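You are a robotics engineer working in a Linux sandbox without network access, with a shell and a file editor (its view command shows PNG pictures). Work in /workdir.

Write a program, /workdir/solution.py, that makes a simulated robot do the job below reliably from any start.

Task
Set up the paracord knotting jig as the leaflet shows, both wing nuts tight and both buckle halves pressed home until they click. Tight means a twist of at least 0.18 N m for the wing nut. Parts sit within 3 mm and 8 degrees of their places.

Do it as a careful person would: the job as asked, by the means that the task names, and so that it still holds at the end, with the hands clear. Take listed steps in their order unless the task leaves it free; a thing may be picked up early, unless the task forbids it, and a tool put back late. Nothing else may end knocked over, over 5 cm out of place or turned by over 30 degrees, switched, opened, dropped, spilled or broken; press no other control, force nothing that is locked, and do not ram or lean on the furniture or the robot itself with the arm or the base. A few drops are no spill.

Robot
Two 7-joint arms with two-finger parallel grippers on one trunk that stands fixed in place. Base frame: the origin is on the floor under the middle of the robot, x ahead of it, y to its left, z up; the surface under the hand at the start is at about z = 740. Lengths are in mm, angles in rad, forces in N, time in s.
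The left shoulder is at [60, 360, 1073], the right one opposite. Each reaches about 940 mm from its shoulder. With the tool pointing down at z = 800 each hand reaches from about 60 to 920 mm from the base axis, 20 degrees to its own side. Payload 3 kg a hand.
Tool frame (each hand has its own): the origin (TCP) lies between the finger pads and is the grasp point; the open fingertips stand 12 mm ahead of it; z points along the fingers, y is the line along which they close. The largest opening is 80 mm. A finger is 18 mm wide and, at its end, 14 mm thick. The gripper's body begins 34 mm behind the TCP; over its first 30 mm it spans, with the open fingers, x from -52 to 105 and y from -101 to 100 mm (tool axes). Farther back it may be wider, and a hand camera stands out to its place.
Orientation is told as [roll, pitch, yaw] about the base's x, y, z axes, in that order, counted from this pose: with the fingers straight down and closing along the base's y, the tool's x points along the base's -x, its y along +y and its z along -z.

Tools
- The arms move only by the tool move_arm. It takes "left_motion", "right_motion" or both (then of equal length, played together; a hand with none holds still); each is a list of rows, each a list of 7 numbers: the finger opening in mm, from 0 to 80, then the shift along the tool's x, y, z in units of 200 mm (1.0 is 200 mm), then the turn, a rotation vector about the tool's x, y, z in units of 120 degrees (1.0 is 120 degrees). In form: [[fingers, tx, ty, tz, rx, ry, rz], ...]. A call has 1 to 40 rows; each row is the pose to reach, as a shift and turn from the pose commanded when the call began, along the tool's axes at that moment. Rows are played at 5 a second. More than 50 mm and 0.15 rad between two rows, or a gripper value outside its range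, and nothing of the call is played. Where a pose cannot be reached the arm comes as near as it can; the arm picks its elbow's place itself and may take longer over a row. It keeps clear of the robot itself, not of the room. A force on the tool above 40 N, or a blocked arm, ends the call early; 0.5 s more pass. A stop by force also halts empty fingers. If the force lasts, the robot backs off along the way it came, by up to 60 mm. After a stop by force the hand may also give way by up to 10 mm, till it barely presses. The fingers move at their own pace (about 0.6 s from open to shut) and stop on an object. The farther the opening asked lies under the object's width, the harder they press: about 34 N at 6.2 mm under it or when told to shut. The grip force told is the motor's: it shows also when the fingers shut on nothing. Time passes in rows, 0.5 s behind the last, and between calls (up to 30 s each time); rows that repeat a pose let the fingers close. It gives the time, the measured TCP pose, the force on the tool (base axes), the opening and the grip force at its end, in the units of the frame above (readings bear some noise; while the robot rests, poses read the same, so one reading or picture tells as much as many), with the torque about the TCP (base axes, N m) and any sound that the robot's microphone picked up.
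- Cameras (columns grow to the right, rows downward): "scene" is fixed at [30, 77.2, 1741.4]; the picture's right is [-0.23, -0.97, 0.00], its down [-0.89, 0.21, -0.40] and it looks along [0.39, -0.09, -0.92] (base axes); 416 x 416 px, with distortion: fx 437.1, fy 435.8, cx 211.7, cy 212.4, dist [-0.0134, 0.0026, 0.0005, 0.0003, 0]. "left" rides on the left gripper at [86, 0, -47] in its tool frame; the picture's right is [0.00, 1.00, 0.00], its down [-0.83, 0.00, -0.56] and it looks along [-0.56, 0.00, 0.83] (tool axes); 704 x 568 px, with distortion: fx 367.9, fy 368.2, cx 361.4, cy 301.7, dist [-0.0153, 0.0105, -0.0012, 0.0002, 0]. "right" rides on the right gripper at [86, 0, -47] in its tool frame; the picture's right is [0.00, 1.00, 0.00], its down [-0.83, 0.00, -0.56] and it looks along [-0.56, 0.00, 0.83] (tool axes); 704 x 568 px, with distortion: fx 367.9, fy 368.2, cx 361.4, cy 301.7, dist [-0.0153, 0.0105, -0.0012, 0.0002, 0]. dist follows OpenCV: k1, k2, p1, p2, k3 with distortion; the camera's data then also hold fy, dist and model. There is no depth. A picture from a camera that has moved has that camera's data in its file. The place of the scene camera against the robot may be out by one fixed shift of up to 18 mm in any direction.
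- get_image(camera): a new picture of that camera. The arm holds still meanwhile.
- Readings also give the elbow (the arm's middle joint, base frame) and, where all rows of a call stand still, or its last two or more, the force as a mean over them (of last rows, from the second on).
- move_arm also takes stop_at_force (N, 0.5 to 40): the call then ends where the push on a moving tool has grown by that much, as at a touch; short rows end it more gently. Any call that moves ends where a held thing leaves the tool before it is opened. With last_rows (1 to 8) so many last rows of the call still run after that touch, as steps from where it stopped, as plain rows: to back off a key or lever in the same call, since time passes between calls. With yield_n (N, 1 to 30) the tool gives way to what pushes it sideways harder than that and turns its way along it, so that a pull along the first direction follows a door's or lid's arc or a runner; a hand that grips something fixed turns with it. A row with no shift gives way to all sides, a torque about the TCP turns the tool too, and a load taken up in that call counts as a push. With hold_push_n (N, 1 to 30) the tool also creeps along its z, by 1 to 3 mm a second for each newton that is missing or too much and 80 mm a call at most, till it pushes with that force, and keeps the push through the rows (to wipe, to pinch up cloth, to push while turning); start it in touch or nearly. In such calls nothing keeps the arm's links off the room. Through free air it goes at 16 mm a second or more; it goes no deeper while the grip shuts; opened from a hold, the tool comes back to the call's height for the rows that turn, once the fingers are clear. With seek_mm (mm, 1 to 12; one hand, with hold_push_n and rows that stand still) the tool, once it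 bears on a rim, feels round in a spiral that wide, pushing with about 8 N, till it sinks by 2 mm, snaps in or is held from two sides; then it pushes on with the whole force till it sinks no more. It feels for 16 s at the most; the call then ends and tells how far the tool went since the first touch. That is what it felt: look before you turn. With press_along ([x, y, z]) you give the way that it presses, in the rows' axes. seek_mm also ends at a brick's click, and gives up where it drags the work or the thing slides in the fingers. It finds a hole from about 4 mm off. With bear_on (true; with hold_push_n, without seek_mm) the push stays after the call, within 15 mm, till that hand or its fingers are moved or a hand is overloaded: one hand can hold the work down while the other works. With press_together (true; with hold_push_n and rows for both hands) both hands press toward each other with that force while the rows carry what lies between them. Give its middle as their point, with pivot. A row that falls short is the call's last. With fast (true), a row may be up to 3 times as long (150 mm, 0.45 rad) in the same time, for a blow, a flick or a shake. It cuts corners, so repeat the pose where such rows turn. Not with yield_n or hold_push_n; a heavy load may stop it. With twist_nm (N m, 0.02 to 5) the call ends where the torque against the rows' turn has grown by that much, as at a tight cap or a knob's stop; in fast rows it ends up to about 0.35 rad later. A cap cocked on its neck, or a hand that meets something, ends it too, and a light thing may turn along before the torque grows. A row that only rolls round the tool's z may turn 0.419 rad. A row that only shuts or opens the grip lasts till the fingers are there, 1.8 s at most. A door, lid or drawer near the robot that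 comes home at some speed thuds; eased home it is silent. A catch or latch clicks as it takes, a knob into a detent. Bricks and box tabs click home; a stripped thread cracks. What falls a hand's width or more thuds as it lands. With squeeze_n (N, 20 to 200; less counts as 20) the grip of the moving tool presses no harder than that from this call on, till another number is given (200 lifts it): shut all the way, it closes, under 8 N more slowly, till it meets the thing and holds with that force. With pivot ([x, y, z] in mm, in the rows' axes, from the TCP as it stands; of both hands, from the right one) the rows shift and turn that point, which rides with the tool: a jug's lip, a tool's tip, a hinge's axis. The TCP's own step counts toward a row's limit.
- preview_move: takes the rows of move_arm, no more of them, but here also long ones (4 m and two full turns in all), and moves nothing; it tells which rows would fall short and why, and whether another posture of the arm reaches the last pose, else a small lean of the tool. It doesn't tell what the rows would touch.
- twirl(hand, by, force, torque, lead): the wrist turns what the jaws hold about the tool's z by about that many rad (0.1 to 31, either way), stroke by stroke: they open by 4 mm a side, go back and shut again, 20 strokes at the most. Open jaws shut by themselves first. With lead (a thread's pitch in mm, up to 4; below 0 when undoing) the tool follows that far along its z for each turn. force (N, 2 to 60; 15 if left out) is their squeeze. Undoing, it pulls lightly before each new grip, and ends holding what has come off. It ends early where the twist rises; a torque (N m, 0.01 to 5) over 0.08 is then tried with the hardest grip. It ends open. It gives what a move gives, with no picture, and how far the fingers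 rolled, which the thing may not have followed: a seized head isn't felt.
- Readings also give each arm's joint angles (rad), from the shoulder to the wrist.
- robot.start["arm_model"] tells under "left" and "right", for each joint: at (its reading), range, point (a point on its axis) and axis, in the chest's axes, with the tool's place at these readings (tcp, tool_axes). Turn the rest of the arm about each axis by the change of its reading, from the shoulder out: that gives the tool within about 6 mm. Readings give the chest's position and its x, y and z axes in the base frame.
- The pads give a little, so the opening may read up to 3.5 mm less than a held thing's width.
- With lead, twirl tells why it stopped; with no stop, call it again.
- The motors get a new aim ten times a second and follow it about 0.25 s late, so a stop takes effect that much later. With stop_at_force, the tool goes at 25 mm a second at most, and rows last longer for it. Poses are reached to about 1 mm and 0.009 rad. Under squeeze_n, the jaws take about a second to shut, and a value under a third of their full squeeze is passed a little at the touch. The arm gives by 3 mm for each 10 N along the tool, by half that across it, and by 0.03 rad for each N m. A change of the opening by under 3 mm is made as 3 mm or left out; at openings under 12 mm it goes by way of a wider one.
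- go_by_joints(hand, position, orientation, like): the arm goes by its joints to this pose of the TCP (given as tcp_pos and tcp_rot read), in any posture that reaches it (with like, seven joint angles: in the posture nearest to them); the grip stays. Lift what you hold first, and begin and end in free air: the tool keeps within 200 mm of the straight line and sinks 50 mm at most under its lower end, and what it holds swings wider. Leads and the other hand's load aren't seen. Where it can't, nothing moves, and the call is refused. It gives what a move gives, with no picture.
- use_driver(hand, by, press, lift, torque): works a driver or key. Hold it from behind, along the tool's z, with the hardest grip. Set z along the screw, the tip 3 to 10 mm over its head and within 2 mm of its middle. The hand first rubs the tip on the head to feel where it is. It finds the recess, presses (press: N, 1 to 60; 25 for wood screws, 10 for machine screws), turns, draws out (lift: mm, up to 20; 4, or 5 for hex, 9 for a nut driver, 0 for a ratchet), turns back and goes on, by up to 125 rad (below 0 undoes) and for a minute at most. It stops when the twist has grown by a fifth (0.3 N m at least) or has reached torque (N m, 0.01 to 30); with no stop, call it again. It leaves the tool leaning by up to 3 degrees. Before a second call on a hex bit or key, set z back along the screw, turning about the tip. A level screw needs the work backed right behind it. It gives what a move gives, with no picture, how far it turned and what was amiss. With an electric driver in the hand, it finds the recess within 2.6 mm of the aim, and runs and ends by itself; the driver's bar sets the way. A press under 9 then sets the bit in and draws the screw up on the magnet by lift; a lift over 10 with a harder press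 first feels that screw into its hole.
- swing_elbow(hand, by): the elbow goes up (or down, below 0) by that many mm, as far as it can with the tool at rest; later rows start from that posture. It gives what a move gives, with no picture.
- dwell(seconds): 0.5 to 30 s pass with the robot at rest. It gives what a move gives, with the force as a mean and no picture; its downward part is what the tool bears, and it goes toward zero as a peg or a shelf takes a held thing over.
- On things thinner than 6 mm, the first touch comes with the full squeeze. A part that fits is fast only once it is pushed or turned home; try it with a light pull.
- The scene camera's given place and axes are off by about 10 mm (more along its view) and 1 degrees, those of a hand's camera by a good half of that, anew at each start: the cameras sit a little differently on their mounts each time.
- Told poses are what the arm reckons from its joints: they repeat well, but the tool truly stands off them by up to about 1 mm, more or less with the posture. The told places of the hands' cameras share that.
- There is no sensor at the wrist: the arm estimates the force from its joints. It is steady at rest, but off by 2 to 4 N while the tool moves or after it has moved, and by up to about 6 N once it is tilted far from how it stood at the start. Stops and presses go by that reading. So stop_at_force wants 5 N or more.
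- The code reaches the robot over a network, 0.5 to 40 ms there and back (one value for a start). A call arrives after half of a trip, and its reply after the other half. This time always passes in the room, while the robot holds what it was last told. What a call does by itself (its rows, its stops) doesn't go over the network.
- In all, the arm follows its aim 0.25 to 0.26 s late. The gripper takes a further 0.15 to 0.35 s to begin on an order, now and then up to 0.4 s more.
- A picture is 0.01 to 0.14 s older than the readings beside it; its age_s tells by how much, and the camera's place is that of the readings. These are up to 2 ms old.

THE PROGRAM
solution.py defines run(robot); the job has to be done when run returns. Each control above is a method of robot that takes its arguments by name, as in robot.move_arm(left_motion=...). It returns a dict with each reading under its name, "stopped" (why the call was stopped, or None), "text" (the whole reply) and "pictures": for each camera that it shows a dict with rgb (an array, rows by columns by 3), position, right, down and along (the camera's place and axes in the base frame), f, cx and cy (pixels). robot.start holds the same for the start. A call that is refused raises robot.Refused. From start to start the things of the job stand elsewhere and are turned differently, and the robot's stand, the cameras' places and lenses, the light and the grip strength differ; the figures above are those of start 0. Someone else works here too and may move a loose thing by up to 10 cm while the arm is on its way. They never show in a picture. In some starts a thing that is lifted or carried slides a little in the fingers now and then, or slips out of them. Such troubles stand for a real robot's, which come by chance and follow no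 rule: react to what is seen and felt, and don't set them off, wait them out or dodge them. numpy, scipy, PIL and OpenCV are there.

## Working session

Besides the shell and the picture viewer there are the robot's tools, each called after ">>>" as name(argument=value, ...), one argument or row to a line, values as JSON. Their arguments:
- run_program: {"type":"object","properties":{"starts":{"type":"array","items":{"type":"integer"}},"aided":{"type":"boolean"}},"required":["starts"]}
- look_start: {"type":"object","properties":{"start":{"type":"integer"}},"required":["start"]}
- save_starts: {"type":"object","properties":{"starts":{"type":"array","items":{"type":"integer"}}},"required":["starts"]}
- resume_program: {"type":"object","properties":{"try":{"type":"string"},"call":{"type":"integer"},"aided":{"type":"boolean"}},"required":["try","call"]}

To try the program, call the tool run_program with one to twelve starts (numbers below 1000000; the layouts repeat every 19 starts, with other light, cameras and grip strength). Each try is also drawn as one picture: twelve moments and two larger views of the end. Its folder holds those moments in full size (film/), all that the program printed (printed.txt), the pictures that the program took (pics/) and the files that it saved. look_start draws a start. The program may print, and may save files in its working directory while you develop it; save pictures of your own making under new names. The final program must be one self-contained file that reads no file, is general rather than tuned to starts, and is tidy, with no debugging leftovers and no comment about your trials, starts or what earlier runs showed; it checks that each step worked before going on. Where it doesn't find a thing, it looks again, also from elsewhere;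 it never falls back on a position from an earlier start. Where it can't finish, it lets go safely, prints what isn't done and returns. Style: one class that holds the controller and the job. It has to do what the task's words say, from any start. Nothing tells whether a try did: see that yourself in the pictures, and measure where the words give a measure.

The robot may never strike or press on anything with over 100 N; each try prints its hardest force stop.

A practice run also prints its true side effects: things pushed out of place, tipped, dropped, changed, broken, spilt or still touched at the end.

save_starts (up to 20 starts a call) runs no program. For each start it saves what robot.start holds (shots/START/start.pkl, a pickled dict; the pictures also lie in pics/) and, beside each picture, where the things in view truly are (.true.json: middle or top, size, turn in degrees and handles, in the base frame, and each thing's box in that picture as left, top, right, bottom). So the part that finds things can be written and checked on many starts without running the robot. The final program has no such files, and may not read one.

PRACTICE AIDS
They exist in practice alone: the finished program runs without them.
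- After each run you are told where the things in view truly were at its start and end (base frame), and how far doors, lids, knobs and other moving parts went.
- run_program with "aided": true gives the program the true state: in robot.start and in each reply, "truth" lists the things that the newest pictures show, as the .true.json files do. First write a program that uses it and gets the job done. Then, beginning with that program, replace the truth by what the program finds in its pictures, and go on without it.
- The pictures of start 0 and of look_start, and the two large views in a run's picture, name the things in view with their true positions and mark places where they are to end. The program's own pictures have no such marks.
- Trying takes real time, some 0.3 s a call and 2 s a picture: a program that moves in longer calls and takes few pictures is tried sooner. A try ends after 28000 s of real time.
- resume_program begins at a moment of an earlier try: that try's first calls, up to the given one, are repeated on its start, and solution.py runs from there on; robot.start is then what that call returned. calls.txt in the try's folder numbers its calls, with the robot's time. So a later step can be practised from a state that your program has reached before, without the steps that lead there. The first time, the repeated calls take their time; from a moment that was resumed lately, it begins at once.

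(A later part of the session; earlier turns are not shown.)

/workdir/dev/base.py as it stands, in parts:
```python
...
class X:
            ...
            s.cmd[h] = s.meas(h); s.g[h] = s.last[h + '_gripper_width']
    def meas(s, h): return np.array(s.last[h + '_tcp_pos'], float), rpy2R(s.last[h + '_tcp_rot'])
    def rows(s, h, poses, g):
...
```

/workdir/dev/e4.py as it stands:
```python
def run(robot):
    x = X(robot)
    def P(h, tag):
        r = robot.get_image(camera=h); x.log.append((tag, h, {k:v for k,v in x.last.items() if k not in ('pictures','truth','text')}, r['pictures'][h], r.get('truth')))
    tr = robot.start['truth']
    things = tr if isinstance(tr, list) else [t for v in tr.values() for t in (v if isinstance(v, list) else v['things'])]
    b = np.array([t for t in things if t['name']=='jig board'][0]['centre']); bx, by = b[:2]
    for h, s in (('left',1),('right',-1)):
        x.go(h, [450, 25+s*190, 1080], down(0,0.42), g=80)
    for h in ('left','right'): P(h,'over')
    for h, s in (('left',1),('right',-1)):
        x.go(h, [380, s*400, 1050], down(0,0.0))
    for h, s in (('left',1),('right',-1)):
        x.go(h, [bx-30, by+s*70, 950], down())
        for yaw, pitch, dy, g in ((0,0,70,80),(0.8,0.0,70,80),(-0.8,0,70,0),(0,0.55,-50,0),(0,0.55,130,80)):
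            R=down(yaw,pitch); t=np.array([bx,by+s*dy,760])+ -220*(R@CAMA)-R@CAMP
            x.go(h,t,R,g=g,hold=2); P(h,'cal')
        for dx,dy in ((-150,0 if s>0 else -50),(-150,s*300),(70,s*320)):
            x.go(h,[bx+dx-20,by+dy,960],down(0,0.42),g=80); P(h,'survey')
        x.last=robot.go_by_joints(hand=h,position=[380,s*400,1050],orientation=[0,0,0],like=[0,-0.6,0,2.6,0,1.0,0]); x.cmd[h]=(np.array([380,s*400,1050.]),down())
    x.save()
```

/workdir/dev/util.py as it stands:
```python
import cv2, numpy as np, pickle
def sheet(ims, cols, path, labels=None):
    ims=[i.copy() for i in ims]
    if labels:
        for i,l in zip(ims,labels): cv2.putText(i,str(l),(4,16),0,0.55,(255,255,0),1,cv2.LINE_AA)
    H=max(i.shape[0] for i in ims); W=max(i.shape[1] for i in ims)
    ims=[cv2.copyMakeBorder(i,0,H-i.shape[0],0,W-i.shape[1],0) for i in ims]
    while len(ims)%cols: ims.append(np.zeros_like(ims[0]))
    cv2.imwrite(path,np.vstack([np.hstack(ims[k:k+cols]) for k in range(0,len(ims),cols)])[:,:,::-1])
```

View /workdir/dev/v/a.png

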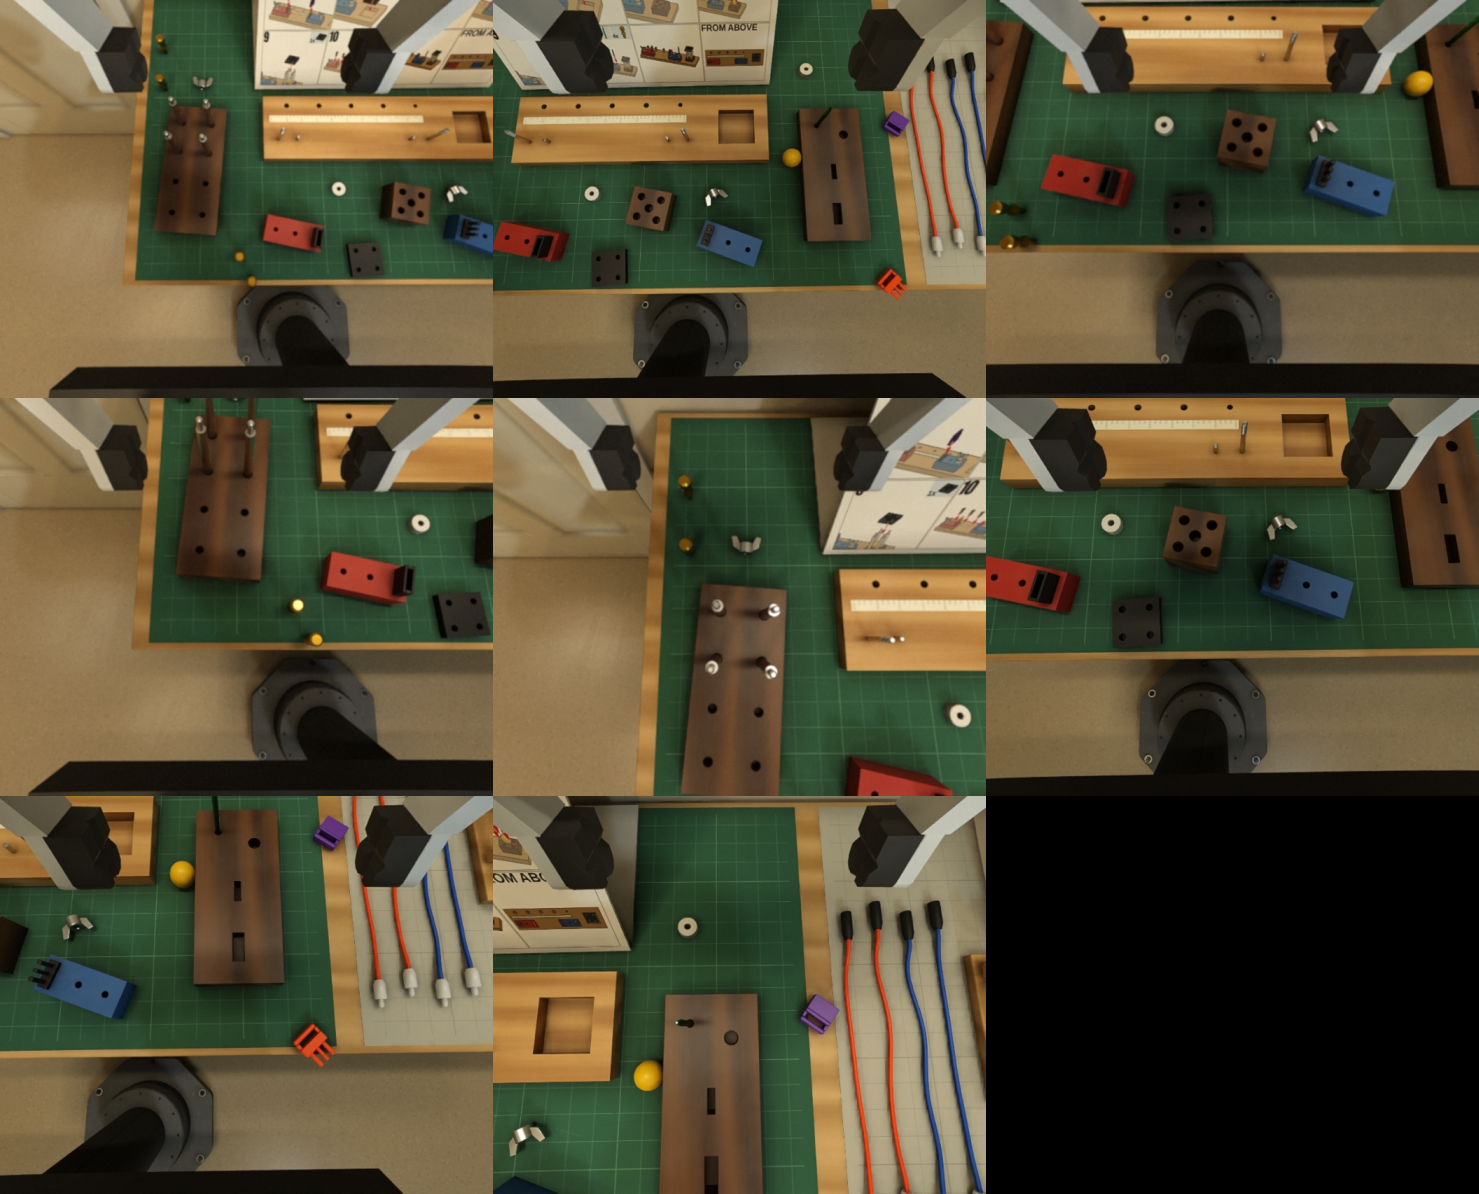

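```bash
cd /workdir && mkdir -p src && cat > src/a_geom.py <<'EOF'
from types import SimpleNamespace as Record

import cv2
import numpy as np
from scipy.optimize import least_squares
from scipy.spatial import ConvexHull
from scipy.spatial.transform import Rotation

# ---------------------------------------------------------------- poses (4 x 4, mm)

X, Y, Z = np.eye(3)
TOOL_DOWN = np.diag([-1.0, 1.0, -1.0])


def pose(position=(0, 0, 0), turn=(0, 0, 0)):
    """A pose from a position and a rotation vector or matrix."""
    turn = np.asarray(turn, float)
    result = np.eye(4)
    result[:3, :3] = turn if turn.ndim == 2 else Rotation.from_rotvec(turn).as_matrix()
    result[:3, 3] = position
    return result


def flat(x, y, z, yaw=0.0):
    return pose((x, y, z), Z * yaw)


def inverse(T):
    return pose(-T[:3, :3].T @ T[:3, 3], T[:3, :3].T)


def apply(T, points):
    return np.asarray(points, float) @ T[:3, :3].T + T[:3, 3]


def moved(T, shift):
    return pose(T[:3, 3] + shift, T[:3, :3])


def turn_of(T):
    return Rotation.from_matrix(T[:3, :3]).as_rotvec()


def yaw_of(T):
    return np.arctan2(T[1, 0], T[0, 0])


def wrap(angle, period=2 * np.pi):
    return (angle + period / 2) % period - period / 2


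def norm(v):
    return np.linalg.norm(v, axis=-1)


def unit(v):
    return v / np.maximum(norm(v), 1e-9)[..., None]


def tool_pose(position, yaw=0.0, lean=0.0):
    """The tool pointing down; a lean above 0 lowers its camera side."""
    return flat(*position, yaw) @ pose(turn=TOOL_DOWN) @ pose(turn=-Y * lean)


EOF
cat > src/b_shape.py <<'EOF'
# ---------------------------------------------------------------- shapes: convex pieces and surface marks

def box(xs, ys, zs):
    return np.array([(x, y, z) for x in xs for y in ys for z in zs], float)


def circle(x, y, z, radius, count=24):
    a = np.arange(count) * 2 * np.pi / count
    return np.column_stack([x + radius * np.cos(a), y + radius * np.sin(a), np.full(count, z)])


def rectangle(x, y, z, length, width):
    return np.array([(x + i * length / 2, y + j * width / 2, z) for i, j in ((1, 1), (-1, 1), (-1, -1), (1, -1))])


def lathe(profile, x=0.0, y=0.0):
    """A convex body of revolution from (height, radius) pairs."""
    return np.vstack([circle(x, y, z, radius) for z, radius in profile])


def shape(pieces, marks=(), step=1.5, hiders=()):
    """Points along all edges, with the normals of the two faces that meet there.

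    Marks are closed outlines on level faces. Hiders only block the view."""
    edges, planes = [], []
    for index, piece in enumerate([*pieces, *hiders]):
        hull = ConvexHull(piece)
        planes.append(np.unique(hull.equations.round(4), axis=0))
        normals = hull.equations[:, :3]
        for face, others in enumerate(hull.neighbors if index < len(pieces) else []):
            for corner, other in enumerate(others):
                if other > face and normals[face] @ normals[other] < 0.9999:
                    edges.append((*piece[np.delete(hull.simplices[face], corner)], normals[face], normals[other], 0))
    for mark in marks:
        edges += [(a, b, Z, Z, 1) for a, b in zip(mark, np.roll(mark, 1, axis=0))]
    rows = []
    for a, b, first, second, is_mark in edges:
        length = norm(b - a)
        count = max(1, round(length / step))
        for t in (np.arange(count) + 0.5) / count:
            rows.append([*(a + t * (b - a)), *(b - a) / length, *first, *second, is_mark, length / count / step])
    rows = np.array(rows)
    return Record(points=rows[:, :3], along=rows[:, 3:6], first=rows[:, 6:9], second=rows[:, 9:12],
                  mark=rows[:, 12] > 0, weight=rows[:, 13], crease=(rows[:, 6:9] * rows[:, 9:12]).sum(1) < 0.6,
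                  planes=np.vstack(planes), starts=np.cumsum([0] + [len(p) for p in planes[:-1]]), pieces=pieces)


def hidden(body, T, points, eye):
    """Which of the points the body at pose T hides from the eye."""
    back = inverse(T)
    near = apply(back, points) @ body.planes[:, :3].T + body.planes[:, 3] + 0.15
    far = body.planes[:, :3] @ apply(back, eye) + body.planes[:, 3] + 0.15
    with np.errstate(divide="ignore", invalid="ignore"):
        t = near / (near - far)
    enters = np.maximum.reduceat(np.where(near > 0, np.where(far > 0, 2.0, t), 0.0), body.starts, axis=1)
    leaves = np.minimum.reduceat(np.where((near <= 0) & (far > 0), t, 1.0), body.starts, axis=1)
    return (enters < leaves).any(1)


EOF
cat > src/c_view.py <<'EOF'
# ---------------------------------------------------------------- pictures and edge fitting

def make_view(picture, mount=np.eye(4)):
    """A picture with its camera pose; mount corrects the told pose, in the camera's axes."""
    u, _, v = np.linalg.svd(np.column_stack([picture[k] for k in ("right", "down", "along")]))
    told = pose(picture["position"], u @ v)
    return Record(image=np.asarray(picture["rgb"], np.float32), told=told, camera=told @ mount, blockers=[], fields={},
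                  focal=np.array([picture["f"], picture.get("fy", picture["f"])]),
                  centre=np.array([picture["cx"], picture["cy"]]), dist=np.array(picture.get("dist", [0.0] * 5)))


def project(view, points):
    local = apply(inverse(view.camera), points)
    depth = np.maximum(local[..., 2], 1.0)
    x, y = np.clip(local[..., 0] / depth, -3, 3), np.clip(local[..., 1] / depth, -3, 3)
    k1, k2, p1, p2, k3 = view.dist
    r = x * x + y * y
    gain = 1 + r * (k1 + r * (k2 + r * k3))
    bent = [x * gain + 2 * p1 * x * y + p2 * (r + 2 * x * x), y * gain + p1 * (r + 2 * y * y) + 2 * p2 * x * y]
    return np.stack(bent, -1) * view.focal + view.centre


def on_level(view, pixel, z):
    """Where the pixel's ray meets the level z."""
    ray = view.camera[:3, :3] @ np.append((pixel - view.centre) / view.focal, 1.0)
    return view.camera[:3, 3] + ray * (z - view.camera[2, 3]) / min(ray[2], -0.05)


def sample(image, pixels):
    grid = np.asarray(pixels, np.float32).reshape(len(pixels), -1, 2)
    values = cv2.remap(image, grid, None, cv2.INTER_LINEAR, borderMode=cv2.BORDER_REPLICATE)
    return values.reshape(*np.shape(pixels)[:-1], -1)


def in_sight(view, points, border=4):
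    pixels = project(view, points)
    seen = (pixels > border).all(1) & (pixels < np.array(view.image.shape[1::-1]) - 1 - border).all(1)
    for body, T in view.blockers:
        if seen.any():
            seen[seen] = ~hidden(body, T, points[seen], view.camera[:3, 3])
    return seen


def outline(view, body, T):
    """The body's edge points that show in the view, or None; share is the part not cut off or covered."""
    eye = view.camera[:3, 3]
    sight = unit(apply(inverse(T), eye) - body.points)
    first, second = (body.first * sight).sum(1), (body.second * sight).sum(1)
    rim = (first > 0) != (second > 0)
    facing = np.minimum(first, second) > 0.12
    index = np.flatnonzero(rim | facing & (body.crease | body.mark))
    index = index[~hidden(body, T, apply(T, body.points[index]), eye)]
    points = apply(T, body.points[index])
    tangent = project(view, points + 0.5 * body.along[index] @ T[:3, :3].T) - project(view, points)
    length = 2 * norm(tangent) * norm(points - eye) / view.focal[0]
    weight = body.weight[index] * np.minimum(length, 1) * np.where(rim | body.mark, 1.0, 0.4)[index]
    seen = in_sight(view, points)
    if seen.sum() < 8:
        return None
    tangent = unit(tangent[seen])
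    return Record(points=points[seen], pixels=project(view, points[seen]), tangent=tangent, weight=weight[seen],
                  normal=tangent[:, ::-1] * [1, -1], share=weight[seen].sum() / weight.sum())


def stress_colour(values):
    """Changes of colour count more than changes of brightness, which shadows make too."""
    return 1.5 * values - values.mean(-1, keepdims=True)


def find_edges(view, line, reach):
    """For each outline point the offset (px) of the best edge along its normal, and that edge's strength."""
    steps = np.arange(-reach - 1.5, reach + 1.6, 0.5)
    spots = (line.pixels[:, None, None] + steps[:, None, None] * line.normal[:, None, None]
             + np.array([-1.0, 0.0, 1.0])[:, None] * line.tangent[:, None, None])
    profile = sample(view.image, spots).mean(2)
    slope = profile[:, 3:] + profile[:, 2:-1] - profile[:, 1:-2] - profile[:, :-3]
    strength = norm(stress_colour(slope / (profile.mean(1, keepdims=True) + 12))) / 2
    left, middle, right = strength[:, :-2], strength[:, 1:-1], strength[:, 2:]
    at = (steps[2:-3] + steps[3:-2]) / 2
    peaks = np.where((middle >= left) & (middle > right), middle, 0.0)
    best = np.argmax(peaks / (peaks + 0.25) * np.exp(-0.5 * (at / reach) ** 2), axis=1)
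    a, b, c, peak = (v[np.arange(len(best)), best] for v in (left, middle, right, peaks))
    return at[best] + np.clip(0.25 * (a - c) / np.minimum(a - 2 * b + c, -1e-6), -0.25, 0.25), peak


def pixel_rates(view, line, T):
    """How far each outline point moves along its normal (px) per mm and rad of the frame T."""
    local = apply(inverse(view.camera), line.points)
    scaled = line.normal * view.focal / local[:, 2:]
    push = np.column_stack([scaled, -(scaled * local[:, :2]).sum(1) / local[:, 2]]) @ view.camera[:3, :3].T
    return np.hstack([push @ T[:3, :3], np.cross(line.points - T[:3, 3], push) @ T[:3, :3]])


def edge_trust(offset, strength, reach):
    return strength ** 2 / (strength ** 2 + 0.12 ** 2) / (1 + (offset / (0.3 * reach)) ** 2)


def support(view, body, T):
    """The part of the outline that lies on edges of the picture, and the part that is in sight."""
    line = outline(view, body, T)
    if line is None:
        return 0.0, 0.0
    offset, strength = find_edges(view, line, 2)
    hits = strength ** 2 / (strength ** 2 + 0.1 ** 2) * np.exp(-0.5 * (offset / 0.8) ** 2)
    return np.average(hits, weights=line.weight), line.share


def refine(views, body, T, frame, slack, reaches=(4, 3, 2, 1.5, 1.5)):
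    """Fit the pose to the edges. It may shift and turn in the given frame by about slack (3 mm, 3 rad)."""
    slack, state = np.asarray(slack, float), np.zeros(6)
    held = inverse(frame) @ T
    for reach in reaches:
        now = frame @ pose(state[:3], state[3:])
        found = [(v, line) for v in views if (line := outline(v, body, now @ held))]
        if not found:
            break
        rates = np.vstack([pixel_rates(v, line, now) for v, line in found]) * slack
        offset, strength = np.hstack([find_edges(v, line, reach) for v, line in found])
        weight = np.hstack([line.weight for _, line in found])
        step, drift = np.zeros(6), state / np.maximum(slack, 1e-9)
        for width in (2.0, 1.3, 1.0):
            trust = weight * edge_trust(offset - rates @ step, strength, reach * width)
            step = np.linalg.solve(rates.T * trust @ rates + np.eye(6), rates.T @ (trust * offset) - drift)
        state += step * slack
    return frame @ pose(state[:3], state[3:]) @ held


def edge_field(view, blur):
    """Per pixel the three entries of the colour gradient's tensor."""
    if blur not in view.fields:
        smooth = stress_colour(np.log(cv2.GaussianBlur(view.image, (0, 0), blur) + 12))
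        gx, gy = (cv2.Sobel(smooth, cv2.CV_32F, *d) * (0.25 * blur) for d in ((1, 0), (0, 1)))
        view.fields[blur] = np.dstack([(gx * gx).sum(2), (gx * gy).sum(2), (gy * gy).sum(2)])
    return view.fields[blur]


def sweep(view, body, poses, span, axes=(X, Y), blur=1.2):
    """Slide each pose by up to span along two axes; gives (score, pose) of its best place, best first."""
    results = []
    for T in poses:
        line = outline(view, body, T)
        if line is None:
            continue
        keep = slice(None, None, 1 + len(line.points) // 160)
        points, pixels, (nx, ny) = line.points[keep], line.pixels[keep], line.normal[keep].T[:, :, None]
        step = 1.3 * blur * norm(T[:3, 3] - view.camera[:3, 3]) / view.focal[0]
        ticks = np.arange(-int(span / step), int(span / step) + 1) * step
        shifts = np.array([(a, b) for a in ticks for b in ticks])
        rates = np.stack([project(view, points + axis) - pixels for axis in axes], 1)
        xx, xy, yy = np.moveaxis(sample(edge_field(view, blur), pixels[:, None] + shifts @ rates), -1, 0)
        across = np.maximum(xx * nx * nx + 2 * xy * nx * ny + yy * ny * ny, 0)
        edge = np.maximum(np.sqrt(across) - np.sqrt(np.maximum(xx + yy - across, 0)), 0)
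        scores = np.average(edge / (edge + 0.2), axis=0, weights=line.weight[keep])
        results.append((scores.max(), moved(T, shifts[scores.argmax()] @ np.array(axes))))
    return sorted(results, key=lambda r: -r[0])


def top_view(view, frame, half, scale):
    """The picture laid onto the xy plane of a frame: rows run along its y, columns along its x."""
    xs, ys = (np.arange(-h, h + scale / 2, scale) for h in half)
    points = apply(frame, np.dstack([*np.meshgrid(xs, ys), np.zeros((len(ys), len(xs)))]))
    return sample(view.image, project(view, points)), points


EOF
cat > dev/lib.py <<'EOF'
import sys,glob,pickle,json,time
sys.path.insert(0,'/workdir/dev')
from util import sheet
for _f in sorted(glob.glob('/workdir/src/[a-z]_*.py')): exec(compile(open(_f).read(),_f,'exec'))
np.set_printoptions(precision=2,suppress=True,linewidth=170)
def data(i): return pickle.load(open(glob.glob(f'/workdir/runs/00[789]_start{i}/log.pkl')[0],'rb'))
def tool_of(r,h): return pose(r[h+'_tcp_pos'],Rotation.from_euler('xyz',r[h+'_tcp_rot']).as_matrix()@TOOL_DOWN)
def u8(im,g=0.7): return (255*(np.clip(im,0,255)/255.)**g).astype(np.uint8)
def draw(view,items,centre=None,r=80,z=3,g=0.7):
    if centre is None: c=np.array([352,284]); x0,y0,w,h=0,0,704,568
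    else:
        c=project(view,np.array(centre,float)); x0,y0,w,h=int(c[0]-r),int(c[1]-r),2*r,2*r
    M=np.array([[z,0,-x0*z],[0,z,-y0*z]],float)
    im=cv2.warpAffine(u8(view.image,g),M,(int(w*z),int(h*z)),flags=cv2.INTER_CUBIC)
    for k,(b,T) in enumerate(items):
        l=outline(view,b,T)
        if l is None: continue
        for p in l.pixels: cv2.circle(im,tuple((((p-[x0,y0])*z)*8).round().astype(int)),6,[(0,255,255),(255,0,255),(255,255,0)][k%3],-1,cv2.LINE_AA,3)
    return np.ascontiguousarray(im[::-1,::-1])
def ortho(view,F,half,sc=0.15,tick=5,g=0.6):
    im,_=top_view(view,F,half,sc); im=np.ascontiguousarray(u8(im,g)[::-1]); ov=im.copy()
    for ax in (0,1):
        for t in range(-int(half[ax]//tick)*tick,int(half[ax])+1,tick):
            c=(255,255,0) if t==0 else (0,255,255)
            if ax==0: p=int(round((t+half[0])/sc)); cv2.line(ov,(p,0),(p,9999),c,1); cv2.putText(im,str(t),(p-8,im.shape[0]-3),0,0.33,(255,255,255)) if t%(2*tick)==0 else 0
            else: p=int(round((half[1]-t)/sc)); cv2.line(ov,(0,p),(9999,p),c,1); cv2.putText(im,str(t),(0,p+3),0,0.33,(255,255,255)) if t%(2*tick)==0 else 0
    return cv2.addWeighted(im,0.8,ov,0.2,0)
EOF
python3 - <<'EOF'
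exec(open('dev/lib.py').read())
ims=[]
for i in (0,9,4,14):
    L=data(i); b=[t for l in L for t in (l[4] if isinstance(l[4],list) else [q for v in l[4].values() for q in v]) if t['name']=='jig board'][0]
    l=L[1]; v=make_view(l[3])
    B=flat(*b['centre'][:2],760,np.radians(b['yaw']))
    ims.append(ortho(v,B,(215,70),0.3,10,1.0))
sheet(ims,1,'dev/v/a.png')
EOF
```

```text
(no output)
```

View /workdir/dev/v/a.png

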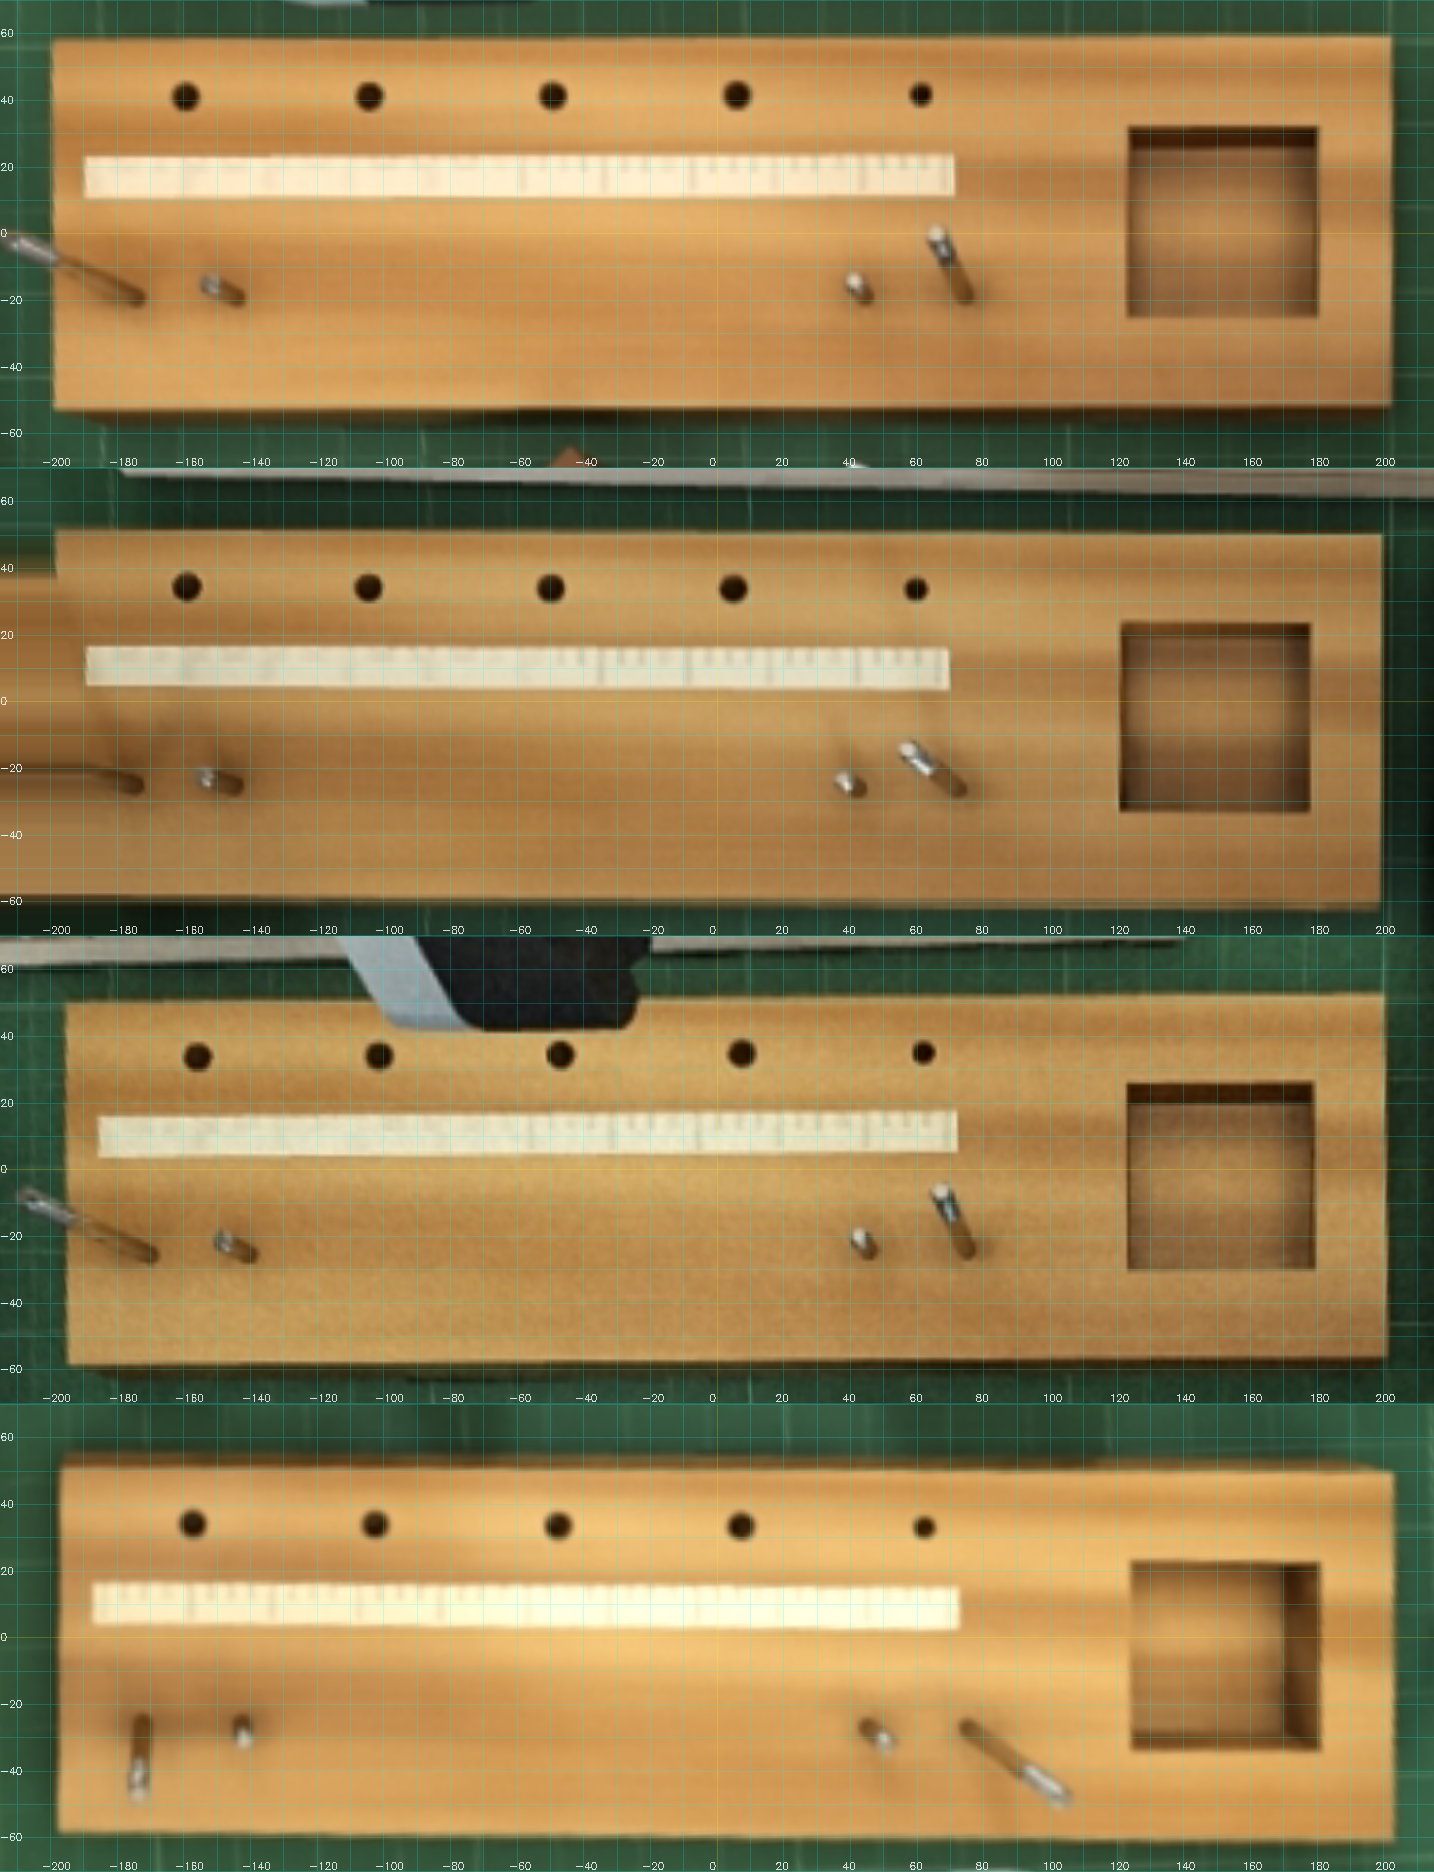

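```bash
cd /workdir && ls && ls src dev && cat src/a_geom.py src/b_shape.py
```

```text
dev
pics
runs
shots
solution.py
src
start0
dev:
ba.py
base.py
cal0.pkl
e1.py
e2.py
e3.py
e4.py
lib.py
util.py
v

src:
a_geom.py
b_shape.py
c_view.py
from types import SimpleNamespace as Record

import cv2
import numpy as np
from scipy.optimize import least_squares
from scipy.spatial import ConvexHull
from scipy.spatial.transform import Rotation

# ---------------------------------------------------------------- poses (4 x 4, mm)

X, Y, Z = np.eye(3)
TOOL_DOWN = np.diag([-1.0, 1.0, -1.0])


def pose(position=(0, 0, 0), turn=(0, 0, 0)):
    """A pose from a position and a rotation vector or matrix."""
    turn = np.asarray(turn, float)
    result = np.eye(4)
    result[:3, :3] = turn if turn.ndim == 2 else Rotation.from_rotvec(turn).as_matrix()
    result[:3, 3] = position
    return result


def flat(x, y, z, yaw=0.0):
    return pose((x, y, z), Z * yaw)


def inverse(T):
    return pose(-T[:3, :3].T @ T[:3, 3], T[:3, :3].T)


def apply(T, points):
    return np.asarray(points, float) @ T[:3, :3].T + T[:3, 3]


def moved(T, shift):
    return pose(T[:3, 3] + shift, T[:3, :3])


def turn_of(T):
    return Rotation.from_matrix(T[:3, :3]).as_rotvec()


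def yaw_of(T):
    return np.arctan2(T[1, 0], T[0, 0])


def wrap(angle, period=2 * np.pi):
    return (angle + period / 2) % period - period / 2


def norm(v):
    return np.linalg.norm(v, axis=-1)


def unit(v):
    return v / np.maximum(norm(v), 1e-9)[..., None]


def tool_pose(position, yaw=0.0, lean=0.0):
    """The tool pointing down; a lean above 0 lowers its camera side."""
    return flat(*position, yaw) @ pose(turn=TOOL_DOWN) @ pose(turn=-Y * lean)


# ---------------------------------------------------------------- shapes: convex pieces and surface marks

def box(xs, ys, zs):
    return np.array([(x, y, z) for x in xs for y in ys for z in zs], float)


def circle(x, y, z, radius, count=24):
    a = np.arange(count) * 2 * np.pi / count
    return np.column_stack([x + radius * np.cos(a), y + radius * np.sin(a), np.full(count, z)])


def rectangle(x, y, z, length, width):
    return np.array([(x + i * length / 2, y + j * width / 2, z) for i, j in ((1, 1), (-1, 1), (-1, -1), (1, -1))])


def lathe(profile, x=0.0, y=0.0):
    """A convex body of revolution from (height, radius) pairs."""
    return np.vstack([circle(x, y, z, radius) for z, radius in profile])


def shape(pieces, marks=(), step=1.5, hiders=()):
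    """Points along all edges, with the normals of the two faces that meet there.

    Marks are closed outlines on level faces. Hiders only block the view."""
    edges, planes = [], []
    for index, piece in enumerate([*pieces, *hiders]):
        hull = ConvexHull(piece)
        planes.append(np.unique(hull.equations.round(4), axis=0))
        normals = hull.equations[:, :3]
        for face, others in enumerate(hull.neighbors if index < len(pieces) else []):
            for corner, other in enumerate(others):
                if other > face and normals[face] @ normals[other] < 0.9999:
                    edges.append((*piece[np.delete(hull.simplices[face], corner)], normals[face], normals[other], 0))
    for mark in marks:
        edges += [(a, b, Z, Z, 1) for a, b in zip(mark, np.roll(mark, 1, axis=0))]
    rows = []
    for a, b, first, second, is_mark in edges:
        length = norm(b - a)
        count = max(1, round(length / step))
        for t in (np.arange(count) + 0.5) / count:
            rows.append([*(a + t * (b - a)), *(b - a) / length, *first, *second, is_mark, length / count / step])
    rows = np.array(rows)
    return Record(points=rows[:, :3], along=rows[:, 3:6], first=rows[:, 6:9], second=rows[:, 9:12],
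                  mark=rows[:, 12] > 0, weight=rows[:, 13], crease=(rows[:, 6:9] * rows[:, 9:12]).sum(1) < 0.6,
                  planes=np.vstack(planes), starts=np.cumsum([0] + [len(p) for p in planes[:-1]]), pieces=pieces)


def hidden(body, T, points, eye):
    """Which of the points the body at pose T hides from the eye."""
    back = inverse(T)
    near = apply(back, points) @ body.planes[:, :3].T + body.planes[:, 3] + 0.15
    far = body.planes[:, :3] @ apply(back, eye) + body.planes[:, 3] + 0.15
    with np.errstate(divide="ignore", invalid="ignore"):
        t = near / (near - far)
    enters = np.maximum.reduceat(np.where(near > 0, np.where(far > 0, 2.0, t), 0.0), body.starts, axis=1)
    leaves = np.minimum.reduceat(np.where((near <= 0) & (far > 0), t, 1.0), body.starts, axis=1)
    return (enters < leaves).any(1)
```

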